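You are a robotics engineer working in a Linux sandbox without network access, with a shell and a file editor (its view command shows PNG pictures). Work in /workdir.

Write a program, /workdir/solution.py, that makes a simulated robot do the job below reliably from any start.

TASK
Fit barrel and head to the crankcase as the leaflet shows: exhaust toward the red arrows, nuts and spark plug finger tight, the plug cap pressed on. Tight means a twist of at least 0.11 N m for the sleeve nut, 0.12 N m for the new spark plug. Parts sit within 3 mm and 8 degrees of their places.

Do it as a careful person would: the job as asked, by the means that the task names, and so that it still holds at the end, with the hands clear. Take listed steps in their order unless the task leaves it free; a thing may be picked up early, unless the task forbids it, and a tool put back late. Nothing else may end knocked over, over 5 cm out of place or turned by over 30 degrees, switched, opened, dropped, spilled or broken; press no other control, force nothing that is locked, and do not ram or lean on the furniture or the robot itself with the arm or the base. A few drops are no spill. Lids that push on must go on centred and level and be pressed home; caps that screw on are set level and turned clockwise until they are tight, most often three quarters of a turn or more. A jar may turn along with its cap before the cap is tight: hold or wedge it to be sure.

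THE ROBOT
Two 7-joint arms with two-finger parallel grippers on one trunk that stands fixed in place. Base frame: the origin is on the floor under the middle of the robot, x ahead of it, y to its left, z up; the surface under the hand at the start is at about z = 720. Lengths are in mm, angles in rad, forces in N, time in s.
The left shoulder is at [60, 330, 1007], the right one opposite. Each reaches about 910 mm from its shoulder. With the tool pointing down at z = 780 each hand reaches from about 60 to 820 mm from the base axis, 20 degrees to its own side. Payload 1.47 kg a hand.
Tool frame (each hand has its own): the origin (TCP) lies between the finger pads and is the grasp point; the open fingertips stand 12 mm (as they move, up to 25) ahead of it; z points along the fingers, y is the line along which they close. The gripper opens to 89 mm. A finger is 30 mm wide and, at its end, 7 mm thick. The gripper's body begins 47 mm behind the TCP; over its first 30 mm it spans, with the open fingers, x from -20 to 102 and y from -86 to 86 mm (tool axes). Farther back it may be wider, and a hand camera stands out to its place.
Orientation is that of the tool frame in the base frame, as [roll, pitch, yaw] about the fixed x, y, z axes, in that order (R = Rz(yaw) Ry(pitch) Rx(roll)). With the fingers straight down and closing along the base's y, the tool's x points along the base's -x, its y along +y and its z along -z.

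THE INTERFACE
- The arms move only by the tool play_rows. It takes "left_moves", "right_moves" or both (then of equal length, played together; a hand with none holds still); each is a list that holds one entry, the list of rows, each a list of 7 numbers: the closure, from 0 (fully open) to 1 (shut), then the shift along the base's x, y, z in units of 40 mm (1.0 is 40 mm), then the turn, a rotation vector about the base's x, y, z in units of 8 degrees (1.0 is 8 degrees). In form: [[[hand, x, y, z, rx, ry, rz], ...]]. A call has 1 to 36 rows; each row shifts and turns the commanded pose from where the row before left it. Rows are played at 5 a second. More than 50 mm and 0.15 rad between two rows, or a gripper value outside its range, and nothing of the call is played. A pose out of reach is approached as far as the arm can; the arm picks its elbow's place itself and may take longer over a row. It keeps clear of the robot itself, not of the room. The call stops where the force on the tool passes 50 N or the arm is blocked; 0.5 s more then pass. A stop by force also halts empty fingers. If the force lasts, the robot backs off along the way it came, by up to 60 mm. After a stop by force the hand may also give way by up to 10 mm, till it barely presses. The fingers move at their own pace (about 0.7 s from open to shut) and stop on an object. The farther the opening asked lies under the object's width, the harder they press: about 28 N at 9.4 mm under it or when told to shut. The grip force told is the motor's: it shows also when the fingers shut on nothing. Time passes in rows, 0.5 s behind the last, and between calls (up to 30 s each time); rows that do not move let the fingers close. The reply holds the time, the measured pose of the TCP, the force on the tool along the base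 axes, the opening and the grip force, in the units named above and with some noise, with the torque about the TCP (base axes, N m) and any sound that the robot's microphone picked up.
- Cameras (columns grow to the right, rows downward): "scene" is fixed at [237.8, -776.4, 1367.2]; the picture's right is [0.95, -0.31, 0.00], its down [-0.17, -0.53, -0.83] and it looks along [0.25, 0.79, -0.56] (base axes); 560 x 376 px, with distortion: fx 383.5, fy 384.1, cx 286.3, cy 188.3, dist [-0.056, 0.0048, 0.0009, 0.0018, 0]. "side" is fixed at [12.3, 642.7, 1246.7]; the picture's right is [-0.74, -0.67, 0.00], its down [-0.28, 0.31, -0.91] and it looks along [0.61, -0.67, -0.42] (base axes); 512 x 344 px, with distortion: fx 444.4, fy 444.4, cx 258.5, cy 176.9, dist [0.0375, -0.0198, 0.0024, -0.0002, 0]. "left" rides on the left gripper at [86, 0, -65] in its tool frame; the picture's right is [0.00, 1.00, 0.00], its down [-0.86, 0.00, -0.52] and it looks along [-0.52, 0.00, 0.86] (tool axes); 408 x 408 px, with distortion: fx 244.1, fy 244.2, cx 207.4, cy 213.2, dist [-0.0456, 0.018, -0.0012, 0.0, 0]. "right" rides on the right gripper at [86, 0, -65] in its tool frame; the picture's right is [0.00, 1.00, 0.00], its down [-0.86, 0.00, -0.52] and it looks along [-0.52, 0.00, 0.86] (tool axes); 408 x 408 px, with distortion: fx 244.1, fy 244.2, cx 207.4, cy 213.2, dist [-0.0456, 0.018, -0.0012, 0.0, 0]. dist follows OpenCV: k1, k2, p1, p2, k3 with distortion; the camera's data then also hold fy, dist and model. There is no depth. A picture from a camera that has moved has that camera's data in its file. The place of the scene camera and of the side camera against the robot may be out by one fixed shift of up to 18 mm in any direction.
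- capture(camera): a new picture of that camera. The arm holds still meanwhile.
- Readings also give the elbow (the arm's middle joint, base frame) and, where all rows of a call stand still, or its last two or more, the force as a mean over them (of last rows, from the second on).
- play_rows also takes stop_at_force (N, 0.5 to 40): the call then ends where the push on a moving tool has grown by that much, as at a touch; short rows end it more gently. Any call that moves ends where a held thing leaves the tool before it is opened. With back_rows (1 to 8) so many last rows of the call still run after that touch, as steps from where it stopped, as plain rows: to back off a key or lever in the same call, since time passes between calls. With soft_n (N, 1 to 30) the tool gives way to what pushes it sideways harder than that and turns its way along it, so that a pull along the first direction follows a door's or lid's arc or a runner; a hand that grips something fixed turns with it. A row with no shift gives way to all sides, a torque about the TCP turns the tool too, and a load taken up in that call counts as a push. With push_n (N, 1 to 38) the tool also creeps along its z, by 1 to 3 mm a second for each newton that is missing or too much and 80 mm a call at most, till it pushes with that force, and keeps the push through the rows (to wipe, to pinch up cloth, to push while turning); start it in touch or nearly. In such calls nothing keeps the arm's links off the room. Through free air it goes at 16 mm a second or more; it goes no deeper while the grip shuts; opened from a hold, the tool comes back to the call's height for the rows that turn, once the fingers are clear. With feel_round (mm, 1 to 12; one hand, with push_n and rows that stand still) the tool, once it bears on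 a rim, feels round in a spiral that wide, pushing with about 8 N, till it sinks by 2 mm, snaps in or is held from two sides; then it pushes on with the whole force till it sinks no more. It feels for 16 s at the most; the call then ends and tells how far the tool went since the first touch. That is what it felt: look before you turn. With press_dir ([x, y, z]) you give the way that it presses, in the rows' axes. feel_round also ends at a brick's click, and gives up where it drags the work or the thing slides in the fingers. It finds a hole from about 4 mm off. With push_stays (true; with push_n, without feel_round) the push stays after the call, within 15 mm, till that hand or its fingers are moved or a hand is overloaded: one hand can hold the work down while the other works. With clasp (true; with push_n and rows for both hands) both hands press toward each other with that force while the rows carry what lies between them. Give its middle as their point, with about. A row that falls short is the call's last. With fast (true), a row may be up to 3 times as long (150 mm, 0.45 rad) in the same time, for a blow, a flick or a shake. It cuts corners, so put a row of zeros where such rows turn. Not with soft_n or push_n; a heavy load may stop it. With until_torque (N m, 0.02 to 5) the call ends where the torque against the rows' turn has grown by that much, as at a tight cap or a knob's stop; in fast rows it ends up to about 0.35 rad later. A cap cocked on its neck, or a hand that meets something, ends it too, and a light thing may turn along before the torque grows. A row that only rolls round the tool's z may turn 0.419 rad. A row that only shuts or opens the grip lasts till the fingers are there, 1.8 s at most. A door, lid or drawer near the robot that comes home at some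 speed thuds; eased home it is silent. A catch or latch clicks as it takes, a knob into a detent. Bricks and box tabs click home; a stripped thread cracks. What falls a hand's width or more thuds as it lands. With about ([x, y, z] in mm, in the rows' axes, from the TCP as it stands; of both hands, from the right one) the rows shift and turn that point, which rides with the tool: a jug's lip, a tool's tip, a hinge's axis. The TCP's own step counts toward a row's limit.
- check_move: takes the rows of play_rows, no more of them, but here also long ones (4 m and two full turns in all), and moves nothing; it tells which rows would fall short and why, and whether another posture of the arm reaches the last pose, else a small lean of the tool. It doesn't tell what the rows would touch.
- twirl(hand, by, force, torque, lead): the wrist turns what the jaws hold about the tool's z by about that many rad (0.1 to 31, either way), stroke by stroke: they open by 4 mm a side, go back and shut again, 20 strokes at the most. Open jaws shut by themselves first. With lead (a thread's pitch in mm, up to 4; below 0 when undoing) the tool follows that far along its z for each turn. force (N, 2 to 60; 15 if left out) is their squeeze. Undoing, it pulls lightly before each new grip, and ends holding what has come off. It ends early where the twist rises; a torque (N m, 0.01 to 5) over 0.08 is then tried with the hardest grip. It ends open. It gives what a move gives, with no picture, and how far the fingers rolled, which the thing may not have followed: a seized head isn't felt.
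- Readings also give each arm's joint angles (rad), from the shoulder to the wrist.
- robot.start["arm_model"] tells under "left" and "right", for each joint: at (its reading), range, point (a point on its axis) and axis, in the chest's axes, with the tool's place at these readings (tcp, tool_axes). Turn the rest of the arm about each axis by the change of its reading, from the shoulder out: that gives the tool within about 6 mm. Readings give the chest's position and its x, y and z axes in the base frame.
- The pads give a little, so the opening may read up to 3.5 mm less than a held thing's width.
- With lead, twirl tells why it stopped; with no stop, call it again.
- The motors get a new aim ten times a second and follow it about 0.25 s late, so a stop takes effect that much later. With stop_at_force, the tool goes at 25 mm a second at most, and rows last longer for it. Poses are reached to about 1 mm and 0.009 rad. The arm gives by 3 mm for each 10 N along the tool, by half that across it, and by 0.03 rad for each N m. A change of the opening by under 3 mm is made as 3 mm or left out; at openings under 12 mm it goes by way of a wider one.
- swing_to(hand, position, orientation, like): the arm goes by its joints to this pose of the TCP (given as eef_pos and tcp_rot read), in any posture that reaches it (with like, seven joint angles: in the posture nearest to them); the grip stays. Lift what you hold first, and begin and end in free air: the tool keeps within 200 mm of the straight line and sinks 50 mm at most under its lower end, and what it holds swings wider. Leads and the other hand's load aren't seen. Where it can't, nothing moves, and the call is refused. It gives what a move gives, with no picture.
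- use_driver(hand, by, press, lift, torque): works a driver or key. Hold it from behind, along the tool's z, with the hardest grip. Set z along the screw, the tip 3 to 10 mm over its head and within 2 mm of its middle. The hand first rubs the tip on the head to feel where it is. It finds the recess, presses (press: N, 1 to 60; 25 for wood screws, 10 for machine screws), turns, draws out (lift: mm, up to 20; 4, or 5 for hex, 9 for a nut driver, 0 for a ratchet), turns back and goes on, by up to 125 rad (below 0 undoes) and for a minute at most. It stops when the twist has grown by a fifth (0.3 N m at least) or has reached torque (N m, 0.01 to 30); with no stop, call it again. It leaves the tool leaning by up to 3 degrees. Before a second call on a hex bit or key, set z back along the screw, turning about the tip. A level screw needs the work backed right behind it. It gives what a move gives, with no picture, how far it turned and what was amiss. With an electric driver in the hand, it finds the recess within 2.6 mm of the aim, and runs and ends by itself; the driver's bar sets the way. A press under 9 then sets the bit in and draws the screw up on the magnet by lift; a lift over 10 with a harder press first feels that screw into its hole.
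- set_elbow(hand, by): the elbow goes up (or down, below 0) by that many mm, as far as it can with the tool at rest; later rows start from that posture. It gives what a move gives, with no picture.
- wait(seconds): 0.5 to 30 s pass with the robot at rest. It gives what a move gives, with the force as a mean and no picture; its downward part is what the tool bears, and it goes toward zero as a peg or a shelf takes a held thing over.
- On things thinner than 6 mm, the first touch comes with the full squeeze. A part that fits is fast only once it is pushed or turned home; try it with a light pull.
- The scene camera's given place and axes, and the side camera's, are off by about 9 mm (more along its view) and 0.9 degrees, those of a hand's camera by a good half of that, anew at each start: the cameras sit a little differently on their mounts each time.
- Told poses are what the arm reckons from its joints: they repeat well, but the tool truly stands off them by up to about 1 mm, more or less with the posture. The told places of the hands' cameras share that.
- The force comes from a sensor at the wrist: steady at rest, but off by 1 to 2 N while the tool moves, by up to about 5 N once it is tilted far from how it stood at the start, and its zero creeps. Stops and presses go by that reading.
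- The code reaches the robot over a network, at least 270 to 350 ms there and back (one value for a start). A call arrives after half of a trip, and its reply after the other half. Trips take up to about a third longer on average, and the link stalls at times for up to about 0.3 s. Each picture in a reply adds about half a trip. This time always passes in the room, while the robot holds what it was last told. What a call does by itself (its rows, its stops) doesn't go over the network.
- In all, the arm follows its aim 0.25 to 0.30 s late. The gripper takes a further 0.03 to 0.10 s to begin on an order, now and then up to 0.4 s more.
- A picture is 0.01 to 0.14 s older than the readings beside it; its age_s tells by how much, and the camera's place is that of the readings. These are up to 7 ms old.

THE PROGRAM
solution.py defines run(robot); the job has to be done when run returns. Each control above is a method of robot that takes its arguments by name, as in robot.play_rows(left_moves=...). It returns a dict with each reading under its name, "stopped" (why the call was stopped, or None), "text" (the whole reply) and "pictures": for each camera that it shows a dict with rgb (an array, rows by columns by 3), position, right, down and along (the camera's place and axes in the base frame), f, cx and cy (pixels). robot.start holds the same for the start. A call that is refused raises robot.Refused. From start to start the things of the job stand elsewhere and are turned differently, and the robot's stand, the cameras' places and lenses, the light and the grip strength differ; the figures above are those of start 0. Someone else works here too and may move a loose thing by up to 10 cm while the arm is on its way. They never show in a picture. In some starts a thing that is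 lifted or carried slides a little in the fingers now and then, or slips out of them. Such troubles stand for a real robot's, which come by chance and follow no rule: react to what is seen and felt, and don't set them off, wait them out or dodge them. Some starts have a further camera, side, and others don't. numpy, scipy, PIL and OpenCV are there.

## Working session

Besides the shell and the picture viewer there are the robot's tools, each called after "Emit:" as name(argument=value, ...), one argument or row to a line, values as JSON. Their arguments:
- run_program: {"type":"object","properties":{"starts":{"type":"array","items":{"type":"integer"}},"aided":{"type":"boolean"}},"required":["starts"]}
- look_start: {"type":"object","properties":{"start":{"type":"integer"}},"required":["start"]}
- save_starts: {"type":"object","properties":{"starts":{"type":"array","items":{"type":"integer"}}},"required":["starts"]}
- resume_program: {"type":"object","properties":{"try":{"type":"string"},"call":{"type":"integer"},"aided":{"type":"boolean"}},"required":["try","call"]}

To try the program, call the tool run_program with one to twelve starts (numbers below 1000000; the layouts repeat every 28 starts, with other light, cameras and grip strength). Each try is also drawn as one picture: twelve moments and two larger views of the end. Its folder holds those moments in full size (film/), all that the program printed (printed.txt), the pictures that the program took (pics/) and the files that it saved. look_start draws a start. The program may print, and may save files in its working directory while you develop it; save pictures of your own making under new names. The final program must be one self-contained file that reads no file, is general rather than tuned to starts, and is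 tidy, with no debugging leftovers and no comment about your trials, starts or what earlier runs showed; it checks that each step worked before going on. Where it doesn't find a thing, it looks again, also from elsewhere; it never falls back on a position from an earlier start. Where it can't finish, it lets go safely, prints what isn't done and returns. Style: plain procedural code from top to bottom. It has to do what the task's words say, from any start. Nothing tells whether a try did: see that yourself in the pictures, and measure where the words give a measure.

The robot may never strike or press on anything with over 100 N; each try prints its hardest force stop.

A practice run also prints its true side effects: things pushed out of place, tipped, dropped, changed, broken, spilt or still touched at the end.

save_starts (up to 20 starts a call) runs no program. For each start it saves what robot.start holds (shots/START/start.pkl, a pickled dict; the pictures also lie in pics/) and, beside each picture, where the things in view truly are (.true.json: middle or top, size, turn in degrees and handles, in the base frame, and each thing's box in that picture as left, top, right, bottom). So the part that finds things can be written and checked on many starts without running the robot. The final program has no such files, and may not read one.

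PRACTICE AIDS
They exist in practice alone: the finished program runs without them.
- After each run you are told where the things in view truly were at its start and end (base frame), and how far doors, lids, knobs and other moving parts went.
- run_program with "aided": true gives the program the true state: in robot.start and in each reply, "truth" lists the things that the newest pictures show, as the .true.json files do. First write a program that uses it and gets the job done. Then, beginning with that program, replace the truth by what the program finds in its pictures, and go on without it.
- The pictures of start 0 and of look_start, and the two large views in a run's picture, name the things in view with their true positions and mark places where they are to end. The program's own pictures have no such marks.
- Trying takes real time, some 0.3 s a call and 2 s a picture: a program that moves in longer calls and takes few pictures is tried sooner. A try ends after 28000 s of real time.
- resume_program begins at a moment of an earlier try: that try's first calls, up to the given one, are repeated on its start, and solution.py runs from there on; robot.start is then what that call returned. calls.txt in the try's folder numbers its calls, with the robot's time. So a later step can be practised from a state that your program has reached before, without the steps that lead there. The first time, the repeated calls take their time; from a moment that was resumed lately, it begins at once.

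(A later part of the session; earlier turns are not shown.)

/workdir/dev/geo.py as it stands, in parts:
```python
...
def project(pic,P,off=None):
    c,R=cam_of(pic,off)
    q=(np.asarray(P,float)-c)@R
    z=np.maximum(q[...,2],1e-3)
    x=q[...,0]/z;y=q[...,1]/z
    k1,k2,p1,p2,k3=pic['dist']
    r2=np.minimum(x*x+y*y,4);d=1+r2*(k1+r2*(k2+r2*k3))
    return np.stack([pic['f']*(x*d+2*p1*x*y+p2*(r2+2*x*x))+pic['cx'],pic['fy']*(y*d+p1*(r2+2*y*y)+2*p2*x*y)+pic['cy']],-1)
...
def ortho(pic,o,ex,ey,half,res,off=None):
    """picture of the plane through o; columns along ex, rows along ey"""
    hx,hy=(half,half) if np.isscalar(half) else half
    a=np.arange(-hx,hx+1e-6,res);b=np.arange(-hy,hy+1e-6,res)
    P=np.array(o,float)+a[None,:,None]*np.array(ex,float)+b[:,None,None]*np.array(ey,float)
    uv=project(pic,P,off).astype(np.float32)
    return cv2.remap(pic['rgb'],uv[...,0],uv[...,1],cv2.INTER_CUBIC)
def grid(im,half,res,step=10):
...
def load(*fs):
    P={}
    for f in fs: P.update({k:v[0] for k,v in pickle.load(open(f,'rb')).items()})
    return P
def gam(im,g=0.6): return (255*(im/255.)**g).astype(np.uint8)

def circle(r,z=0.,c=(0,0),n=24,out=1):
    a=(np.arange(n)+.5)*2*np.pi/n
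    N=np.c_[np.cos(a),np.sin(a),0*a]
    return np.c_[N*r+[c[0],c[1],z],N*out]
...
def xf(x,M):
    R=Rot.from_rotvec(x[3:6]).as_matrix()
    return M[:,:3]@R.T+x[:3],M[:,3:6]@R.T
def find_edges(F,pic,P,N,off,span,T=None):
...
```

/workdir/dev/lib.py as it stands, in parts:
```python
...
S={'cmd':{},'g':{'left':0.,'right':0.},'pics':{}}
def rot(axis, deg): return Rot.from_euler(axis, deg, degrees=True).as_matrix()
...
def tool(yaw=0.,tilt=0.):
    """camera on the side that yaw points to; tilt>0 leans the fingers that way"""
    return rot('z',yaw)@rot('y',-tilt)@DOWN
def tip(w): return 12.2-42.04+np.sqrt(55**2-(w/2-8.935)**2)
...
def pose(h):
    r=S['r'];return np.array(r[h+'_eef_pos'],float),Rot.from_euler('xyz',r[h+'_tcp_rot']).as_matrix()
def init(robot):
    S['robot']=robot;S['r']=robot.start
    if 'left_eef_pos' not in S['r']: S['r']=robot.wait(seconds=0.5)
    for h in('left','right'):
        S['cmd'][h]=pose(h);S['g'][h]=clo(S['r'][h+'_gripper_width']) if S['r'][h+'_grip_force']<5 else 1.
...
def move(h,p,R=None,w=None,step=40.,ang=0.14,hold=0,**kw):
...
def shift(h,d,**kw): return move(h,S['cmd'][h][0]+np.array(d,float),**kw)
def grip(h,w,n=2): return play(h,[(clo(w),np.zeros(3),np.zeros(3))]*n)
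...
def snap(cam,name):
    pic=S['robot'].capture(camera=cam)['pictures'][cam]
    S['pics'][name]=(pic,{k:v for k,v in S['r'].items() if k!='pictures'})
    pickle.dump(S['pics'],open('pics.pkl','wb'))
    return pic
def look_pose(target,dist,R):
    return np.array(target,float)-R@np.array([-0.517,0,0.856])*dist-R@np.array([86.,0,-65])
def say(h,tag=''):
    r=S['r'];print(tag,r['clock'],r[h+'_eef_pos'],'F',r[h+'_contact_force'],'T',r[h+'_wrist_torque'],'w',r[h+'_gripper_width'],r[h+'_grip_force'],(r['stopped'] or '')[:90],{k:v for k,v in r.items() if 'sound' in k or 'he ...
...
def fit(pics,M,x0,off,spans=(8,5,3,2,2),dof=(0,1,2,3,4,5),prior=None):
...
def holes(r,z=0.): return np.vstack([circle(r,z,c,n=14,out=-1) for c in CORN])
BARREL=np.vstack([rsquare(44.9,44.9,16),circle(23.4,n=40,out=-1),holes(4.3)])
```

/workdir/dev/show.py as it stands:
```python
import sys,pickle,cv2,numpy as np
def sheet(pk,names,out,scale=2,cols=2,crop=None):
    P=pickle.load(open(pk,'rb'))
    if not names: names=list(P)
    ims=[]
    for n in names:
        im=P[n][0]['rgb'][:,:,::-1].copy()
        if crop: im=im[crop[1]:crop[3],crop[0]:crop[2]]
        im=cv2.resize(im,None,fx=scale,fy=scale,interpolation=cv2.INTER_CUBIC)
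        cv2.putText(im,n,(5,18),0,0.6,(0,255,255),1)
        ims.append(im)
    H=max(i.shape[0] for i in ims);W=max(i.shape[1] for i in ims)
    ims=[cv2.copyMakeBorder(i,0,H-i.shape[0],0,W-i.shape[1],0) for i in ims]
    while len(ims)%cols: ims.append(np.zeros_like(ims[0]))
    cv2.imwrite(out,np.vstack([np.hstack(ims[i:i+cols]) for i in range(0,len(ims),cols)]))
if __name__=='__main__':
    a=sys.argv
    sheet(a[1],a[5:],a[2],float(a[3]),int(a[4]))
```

```bash
cd /workdir; d=$(ls -d runs/* | tail -1); head -30 $d/printed.txt | cut -c1-200; python3 dev/show.py $d/pics.pkl /tmp/a.png 1.2 4
```

```text
 6.7 [398.2, -247.7, 1053.1] F [0.4, 0.4, 0.4] T [-0.06, 0.05, 0.0] w 88.8 0.2  {}
fine 11 [ 0.33  0.   -0.68]
fine 11 [ 0.33 -0.8  -0.48]
grip 44.1 [610.8, 160.2, 753.3] F [0.2, -0.1, -0.1] T [0.01, 0.03, 0.0] w 80.0 16.2  {}
lift 45.4 [610.3, 161.3, 772.9] F [0.2, -0.1, -0.4] T [0.01, 0.0, 0.0] w 80.0 16.0  {}
   TRUE base gasket [612.0, 160.0, 764.0] -90.0 0 [764.0, 765.0]
fine 6 [-0.19 -0.2   0.6 ]
hover 56.3 [540.9, -24.4, 951.0] F [0.0, -0.1, -0.1] T [0.03, 0.0, 0.0] w 80.0 16.4  {}
   TRUE base gasket [543.0, -25.0, 943.0] -90.0 0 [942.0, 944.0]
   TRUE crankcase [543.0, -25.0, 835.0] -90.0 0 [732.0, 938.0]
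in 61.6 [540.7, -24.4, 936.0] F [-0.2, 0.0, 0.0] T [0.0, -0.02, 0.0] w 80.0 16.2  {}
  | 
down 66.5 [540.7, -23.9, 897.6] F [-0.5, 0.4, 0.2] T [0.0, -0.02, 0.0] w 80.0 16.1 stopped in row 15 (left hand): the force on the tool changed by as much as was asked; the  {}
  | stopped in row 15 (left hand): the force on the tool changed by as much as was asked; the commanded pose now lies on the row's line, as far along as the tool got
   TRUE base gasket [542.0, -25.0, 889.0] -90.0 0 [888.0, 890.0]
   TRUE crankcase [543.0, -25.0, 835.0] -90.0 0 [732.0, 938.0]
open 69.7 [540.8, -23.9, 897.6] F [-0.1, 0.0, -0.3] T [0.01, -0.01, 0.0] w 88.8 0.1  {}
  | 
   TRUE base gasket [542.0, -25.0, 829.0] -90.0 0 [828.0, 829.0]
   TRUE crankcase [543.0, -25.0, 835.0] -90.0 0 [732.0, 938.0]
 73.3 [540.3, -24.4, 997.7] F [0.1, -0.1, -0.2] T [0.02, 0.01, -0.01] w 88.8 0.1  {}
[4.15075413e+02 1.59713908e+02 8.14342227e+02 0.00000000e+00
 0.00000000e+00 4.19989804e-01] 0.10437101736963204 0.8513513513513513
in bore 81.1 [402.2, 186.6, 814.9] F [0.2, 0.1, 0.0] T [-0.02, 0.03, 0.0] w 48.8 0.1  {}
grip 82.9 [402.1, 186.5, 815.0] F [-1.4, -0.6, 0.3] T [0.02, 0.07, -0.06] w 28.0 28.3  {}
lift 85.8 [401.6, 186.9, 835.3] F [-0.1, 0.1, -6.8] T [0.17, 0.09, -0.01] w 27.5 28.0  {}
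  | 
[415.36589116 158.18399141 830.99744688] [ 3.57683248 -7.89359774 26.5596626 ] 0.23297612679015095 0.6283783783783784
   TRUE cylinder barrel [409.0, 155.0, 788.0] -63.0 9 [738.0, 839.0]
hover 93.9 [544.9, 7.7, 1030.7] F [-0.2, 0.0, -6.2] T [0.21, -0.07, 0.0] w 27.5 28.5  {}
```

View /tmp/a.png

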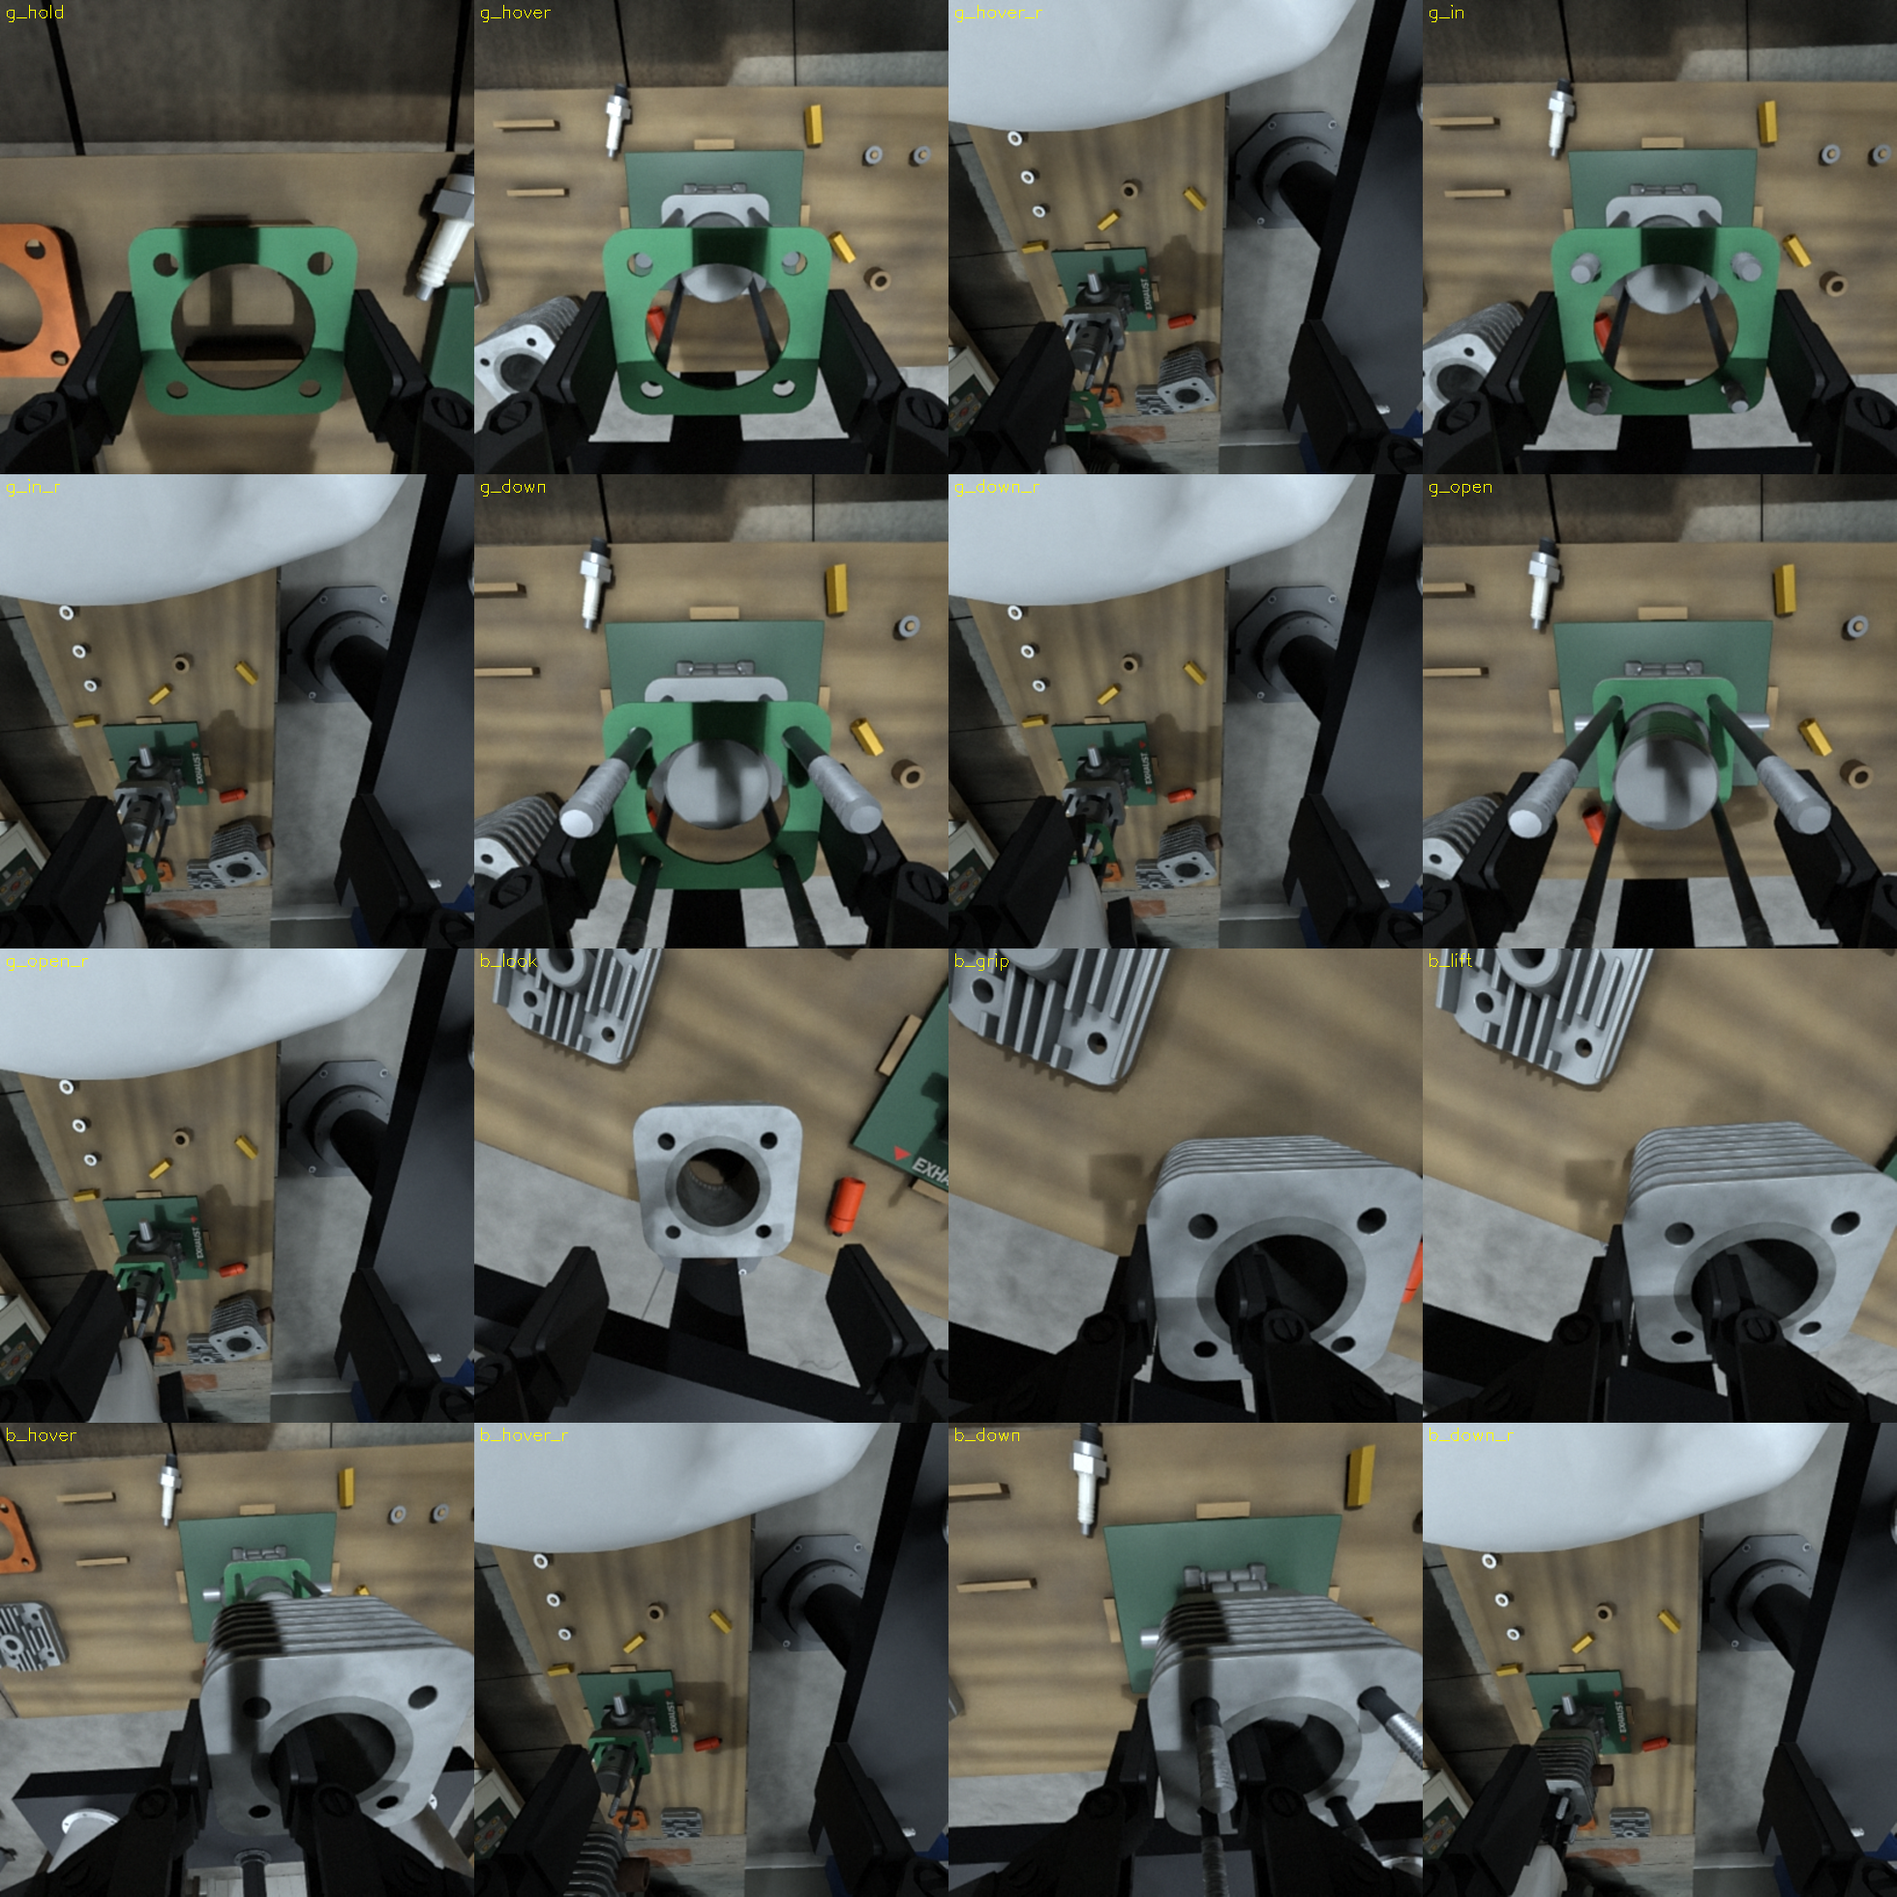

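```bash
cd /workdir; cat > solution.py <<'EOF'
import sys; sys.path.insert(0,'/workdir/dev')
from lib import *
def run(robot):
    init(robot)
    off=np.load('/workdir/dev/off0_left.npy')
    h='left'
    move(h,[450,250,1000],tool(270,0))
    x=np.array([415.2,160.3,815,0,0,np.radians(24)])
    k=0
    for az,tilt,D in [(90,0,28),(90,0,36),(90,10,14),(90,18,14),(90,18,22),(90,28,12),(90,28,20),(90,40,12),(45,0,28),(45,15,18),(45,15,26)]:
        k+=1
        R=tool(np.degrees(x[5]),10)
        move(h,look_pose(x[:3],160,R),R,w=50)
        x,m,f=fit([snap(h,'look%d'%k)],BARREL,x,off,dof=(0,1,2,5),spans=(16,12,8,5,3,2))
        Rb=Rot.from_rotvec(x[3:]).as_matrix();Rg=Rb@rot('z',az-90);R=Rg@tool(0,tilt)
        t=np.radians(tilt)
        # tip centre so that the finger's part below the rim is centred
        Dl=D+15*np.sin(t); lo=-15*np.cos(t)-Dl*np.tan(t); hi=min(15*np.cos(t),D/np.tan(t+1e-6))
        a=(hi-lo)/2; din=np.sqrt(23.4**2-a*a); dout=45 if az==90 else 57
        T=x[:3]+Rg@[-(lo+hi)/2,(din+dout)/2,-D]
        p=T-R@[0,0,tip(dout-din)]
        z=R[:,2]
        move(h,p+[0,0,45],R,w=dout-din+14)
        move(h,p,R,step=5,stop_at_force=5)
        if S['r']['stopped']: say(h,'blocked'); shift(h,[0,0,60]); continue
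        grip(h,0,4)
        y,m,f=fit([snap(h,'grip%d'%k)],BARREL,x,off,spans=(12,8,5,3,2))
        ang=lambda y:np.degrees((Rot.from_matrix(Rg.T)*Rot.from_rotvec(y[3:])*Rot.from_matrix(Rb.T@Rg)).as_rotvec()).round(1)
        print('==',az,tilt,D,'w',S['r']['left_gripper_width'],round(dout-din,1),'gripped',ang(y),round(f,2))
        shift(h,[0,0,24],step=3,hold=3)
        y=x.copy();y[2]+=21
        y,m,f=fit([snap(h,'lift%d'%k)],BARREL,y,off,spans=(20,14,10,8,5,3,2));print('   lifted',ang(y),(y[:3]-x[:3]).round(1),round(f,2),S['r']['left_gripper_width'])
        shift(h,[0,0,60],step=30);shift(h,[0,0,-60],step=30);robot.wait(seconds=8)
        y,m,f=fit([snap(h,'lift%db'%k)],BARREL,y,off,spans=(10,8,5,3,2));print('   later ',ang(y),(y[:3]-x[:3]).round(1),round(f,2))
        pm,Rm=pose(h);Ry=Rot.from_rotvec(y[3:]).as_matrix();inh=Rm.T@(y[:3]-pm);Rn=Rb@Ry.T@Rm
        if f<0.3: Rn=R
        move(h,x[:3]+[0,0,10]-Rn@inh,Rn,step=5,ang=0.05)
        shift(h,[0,0,-16],step=1.5,stop_at_force=5)
        grip(h,dout-din+12,3);shift(h,[0,0,50],step=15)
EOF
```

```text
(no output)
```

Emit:
run_program(
  starts=[0],
)

```text
start 0: the program ran to its end; ended at 258 s after 133 calls; force stops 0; side effects: te barrel is still touched; picture: runs/009_start0/film.png
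truly, at the start (base frame, mm): base gasket middle [613.0, 160.0, 745.0], turned -90.0 degrees; cylinder barrel middle [404.0, 154.0, 773.0], turned -66.0 degrees; head gasket middle [613.0, 275.0, 745.0], turned -90.0 degrees; finned head middle [493.0, 290.0, 751.0], turned -90.0 degrees; washer middle [613.0, -185.0, 743.0], turned -90.0 degrees; washer middle [613.0, -235.0, 743.0], turned -90.0 degrees; washer middle [613.0, -285.0, 743.0], turned -90.0 degrees; washer middle [613.0, -335.0, 743.0], turned -90.0 degrees; sleeve nut middle [389.0, -192.0, 739.0], turned -153.0 degrees; sleeve nut middle [516.0, -165.0, 739.0], turned -55.0 degrees; sleeve nut middle [528.0, -404.0, 739.0], turned 65.0 degrees; sleeve nut middle [641.0, -124.0, 739.0], turned -85.0 degrees; new spark plug middle [646.0, 70.0, 742.0], turned 164.0 degrees; plug cap middle [419.0, 38.0, 742.0], turned -164.0 degrees; crankcase middle [543.0, -25.0, 835.0], turned -90.0 degrees
truly, at the end (base frame, mm): base gasket middle [613.0, 160.0, 745.0], turned -90.0 degrees; cylinder barrel middle [491.0, 165.0, 773.0], turned -75.0 degrees; head gasket middle [613.0, 275.0, 745.0], turned -90.0 degrees; finned head middle [493.0, 290.0, 751.0], turned -90.0 degrees; washer middle [613.0, -185.0, 743.0], turned -90.0 degrees; washer middle [613.0, -235.0, 743.0], turned -90.0 degrees; washer middle [613.0, -285.0, 743.0], turned -90.0 degrees; washer middle [613.0, -335.0, 743.0], turned -90.0 degrees; sleeve nut middle [389.0, -192.0, 739.0], turned -147.0 degrees; sleeve nut middle [516.0, -165.0, 739.0], turned -48.0 degrees; sleeve nut middle [528.0, -404.0, 739.0], turned 58.0 degrees; sleeve nut middle [641.0, -124.0, 739.0], turned -75.0 degrees; new spark plug middle [646.0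, 70.0, 742.0], turned 164.0 degrees; plug cap middle [419.0, 40.0, 742.0], turned 107.0 degrees; crankcase middle [543.0, -25.0, 835.0], turned -90.0 degrees; engine board middle [513.0, -25.0, 734.0], turned -90.0 degrees
== 90 0 28 w 26.4 27.0 gripped [ 0.1  0.  -0.4] 0.58
   lifted [ 0.2  0.  -0.4] [ 0.1  0.7 23.3] 0.57 26.4
   later  [ 0.1  0.1 -0.4] [-0.2  1.2 24.1] 0.57
== 90 0 36 w 26.4 27.0 gripped [-0.1  0.3  0.3] 0.51
   lifted [-0.2  0.2  0.4] [ 0.6  0.1 25. ] 0.52 26.4
   later  [-0.1  0.2  0.4] [ 0.2  0.2 24.4] 0.54
== 90 10 14 w 26.9 28.1 gripped [ 0.1 -0.2  0.1] 0.73
   lifted [ 0.  -0.1  0. ] [ 0.   0.1 24.4] 0.72 26.9
   later  [ 0.1 -0.1  0.1] [-0.5  0.3 24.7] 0.71
== 90 18 14 w 27.5 29.2 gripped [-0.  -0.   0.3] 0.76
   lifted [ 0.4 -0.2  0.3] [ 0.3 -0.9 24.3] 0.77 27.5
   later  [ 0.2 -0.6  0.3] [ 0.1 -0.6 24.5] 0.77
== 90 18 22 w 29.1 30.8 gripped [-0.1 -0.4 -0.4] 0.68
   lifted [  2.3 -15.    1.4] [-0.3 -3.  18.1] 0.61 27.2
   later  [  2.3 -15.1   1.4] [ 0.1 -2.6 18.3] 0.64
== 90 28 12 w 28.8 30.4 gripped [-0.1  0.1  0.3] 0.73
   lifted [ 1.4 -4.2  0.7] [ 1.  -1.1 22.4] 0.74 27.5
   later  [ 1.4 -4.2  0.7] [ 1.1 -0.6 22. ] 0.77
== 90 28 20 w 32.3 33.6 gripped [-0.2  0.1  0.3] 0.7
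   lifted [-3.9 -0.2  2.9] [ 0.3 -3.4 21.4] 0.26 27.5
   later  [-5.1  0.2  3.2] [ 0.4 -4.2 20.1] 0.26
blocked 231.0 [399.4, 179.8, 840.8] F [-1.3, 0.3, 1.4] T [-0.03, -0.14, -0.05] w 47.2 0.0 stopped in row 3 (left hand): the force on the tool changed by as much as was asked; the c {}
blocked 237.9 [430.0, 195.7, 837.8] F [-2.5, 0.6, 4.3] T [-0.05, 0.09, -0.03] w 49.6 0.2 stopped in row 1 (left hand): the force on the tool changed by as much as was asked; the c {}
blocked 247.0 [426.1, 189.0, 811.3] F [-1.4, 0.6, 5.5] T [0.05, -0.02, -0.04] w 54.7 3.9 stopped in row 4 (left hand): the force on the tool changed by as much as was asked; the c {}
blocked 255.5 [421.2, 187.9, 757.3] F [-0.1, 0.2, 0.5] T [0.01, -0.02, 0.0] w 56.8 0.1 stopped in row 8 (left hand): the force on the tool changed by as much as was asked; the c {}
```

```bash
cd /workdir; cat > dev/m4.py <<'EOF'
from lib import *
np.set_printoptions(suppress=True,linewidth=200,precision=2)
P=load('../runs/004_start0/pics.pkl','../runs/005_start0/pics.pkl','../runs/006_start0/pics.pkl','../runs/008_start0/pics.pkl')
off=np.load('off0_left.npy')
def seg(a,b,nrm,n=5):
    t=np.linspace(0,1,n)[:,None];return np.c_[np.array(a)*(1-t)+np.array(b)*t,np.tile(nrm,(n,1))]
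def model(d):
    zb,ro,ri,zp,rh,zf,pitch,th=d
    o=[circle(ro,zb,n=24),circle(ri,zb,n=24,out=-1),holes(rh,zp)]
    for k in range(-5,6):
        y=k*pitch
        sp=[(-34,34)] if abs(k)==5 else [(-12,12)] if abs(k)>=3 else [] if abs(k)==2 else [(20,40),(-40,-20)]
        for a,b in sp:
            for s in(1,-1): o.append(seg((a,y+s*th,zf),(b,y+s*th,zf),(0,s,0)))
    return np.vstack(o)
def pfit(names,model,x,spans=(5,4,3,2,2,2),feat=None):
    x=np.array(x,float)
    for span in spans:
        E=[]
        for n in names:
            F=np.sqrt(P[n]['rgb'].astype(np.float32).mean(2))
            e,nn,g=find_edges(F,P[n],*xf(np.r_[x[:2],732,0,0,x[2]],model(x[3:])),off,span)
            E.append((n,e,nn,g>0.3*np.percentile(g,70)+1e-6))
        def res(y):
            Pw=xf(np.r_[y[:2],732,0,0,y[2]],model(y[3:]))[0]
            return np.concatenate([(((project(P[n],Pw,off)-e)*nn).sum(1))[ok] for n,e,nn,ok in E])
        s=least_squares(res,x,loss='cauchy',f_scale=span/8,x_scale='jac');x=s.x
        print(span,x,np.median(np.abs(s.fun)))
    return x
x=pfit(['head_top','head_top2','g180b','g270','b_look','g270t','self_0.1'],model,[493,291.3,0,38,13.75,7.2,14,4.3,30,8,1.3],spans=(3,2,2,2,2))
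def V(n,o,ex,ey,half,res,g=0.7): return grid(gam(ortho(P[n],o,ex,ey,half,res,off),g),half,res)
a=V('head_side',[493-44,291.2,752],[0,-1,0],[0,0,-1],(55,25),0.1)
b=V('bar_side',[415.2-45*np.sin(np.radians(24)),160.3+45*np.cos(np.radians(24)),782],[np.cos(np.radians(24)),np.sin(np.radians(24)),0],[0,0,-1],(55,55),0.1)
cv2.imwrite('/tmp/a.png',np.vstack([a,b]))
EOF
cd dev; python3 m4.py
```

```text
3 [492.89 291.09   0.    37.44  13.72   7.14  13.7    4.28  26.93   8.05   1.42] 0.35076826260193744
2 [492.92 291.08   0.    37.42  13.71   7.13  13.74   4.3   26.76   8.06   1.45] 0.33646138266419123
2 [492.92 291.08   0.    37.42  13.71   7.13  13.74   4.3   26.75   8.06   1.45] 0.3384099241175206
2 [492.92 291.07   0.    37.42  13.71   7.13  13.74   4.3   26.75   8.06   1.45] 0.33960187246504936
2 [492.92 291.07   0.    37.42  13.71   7.13  13.74   4.3   26.75   8.06   1.45] 0.33939361428523696
```

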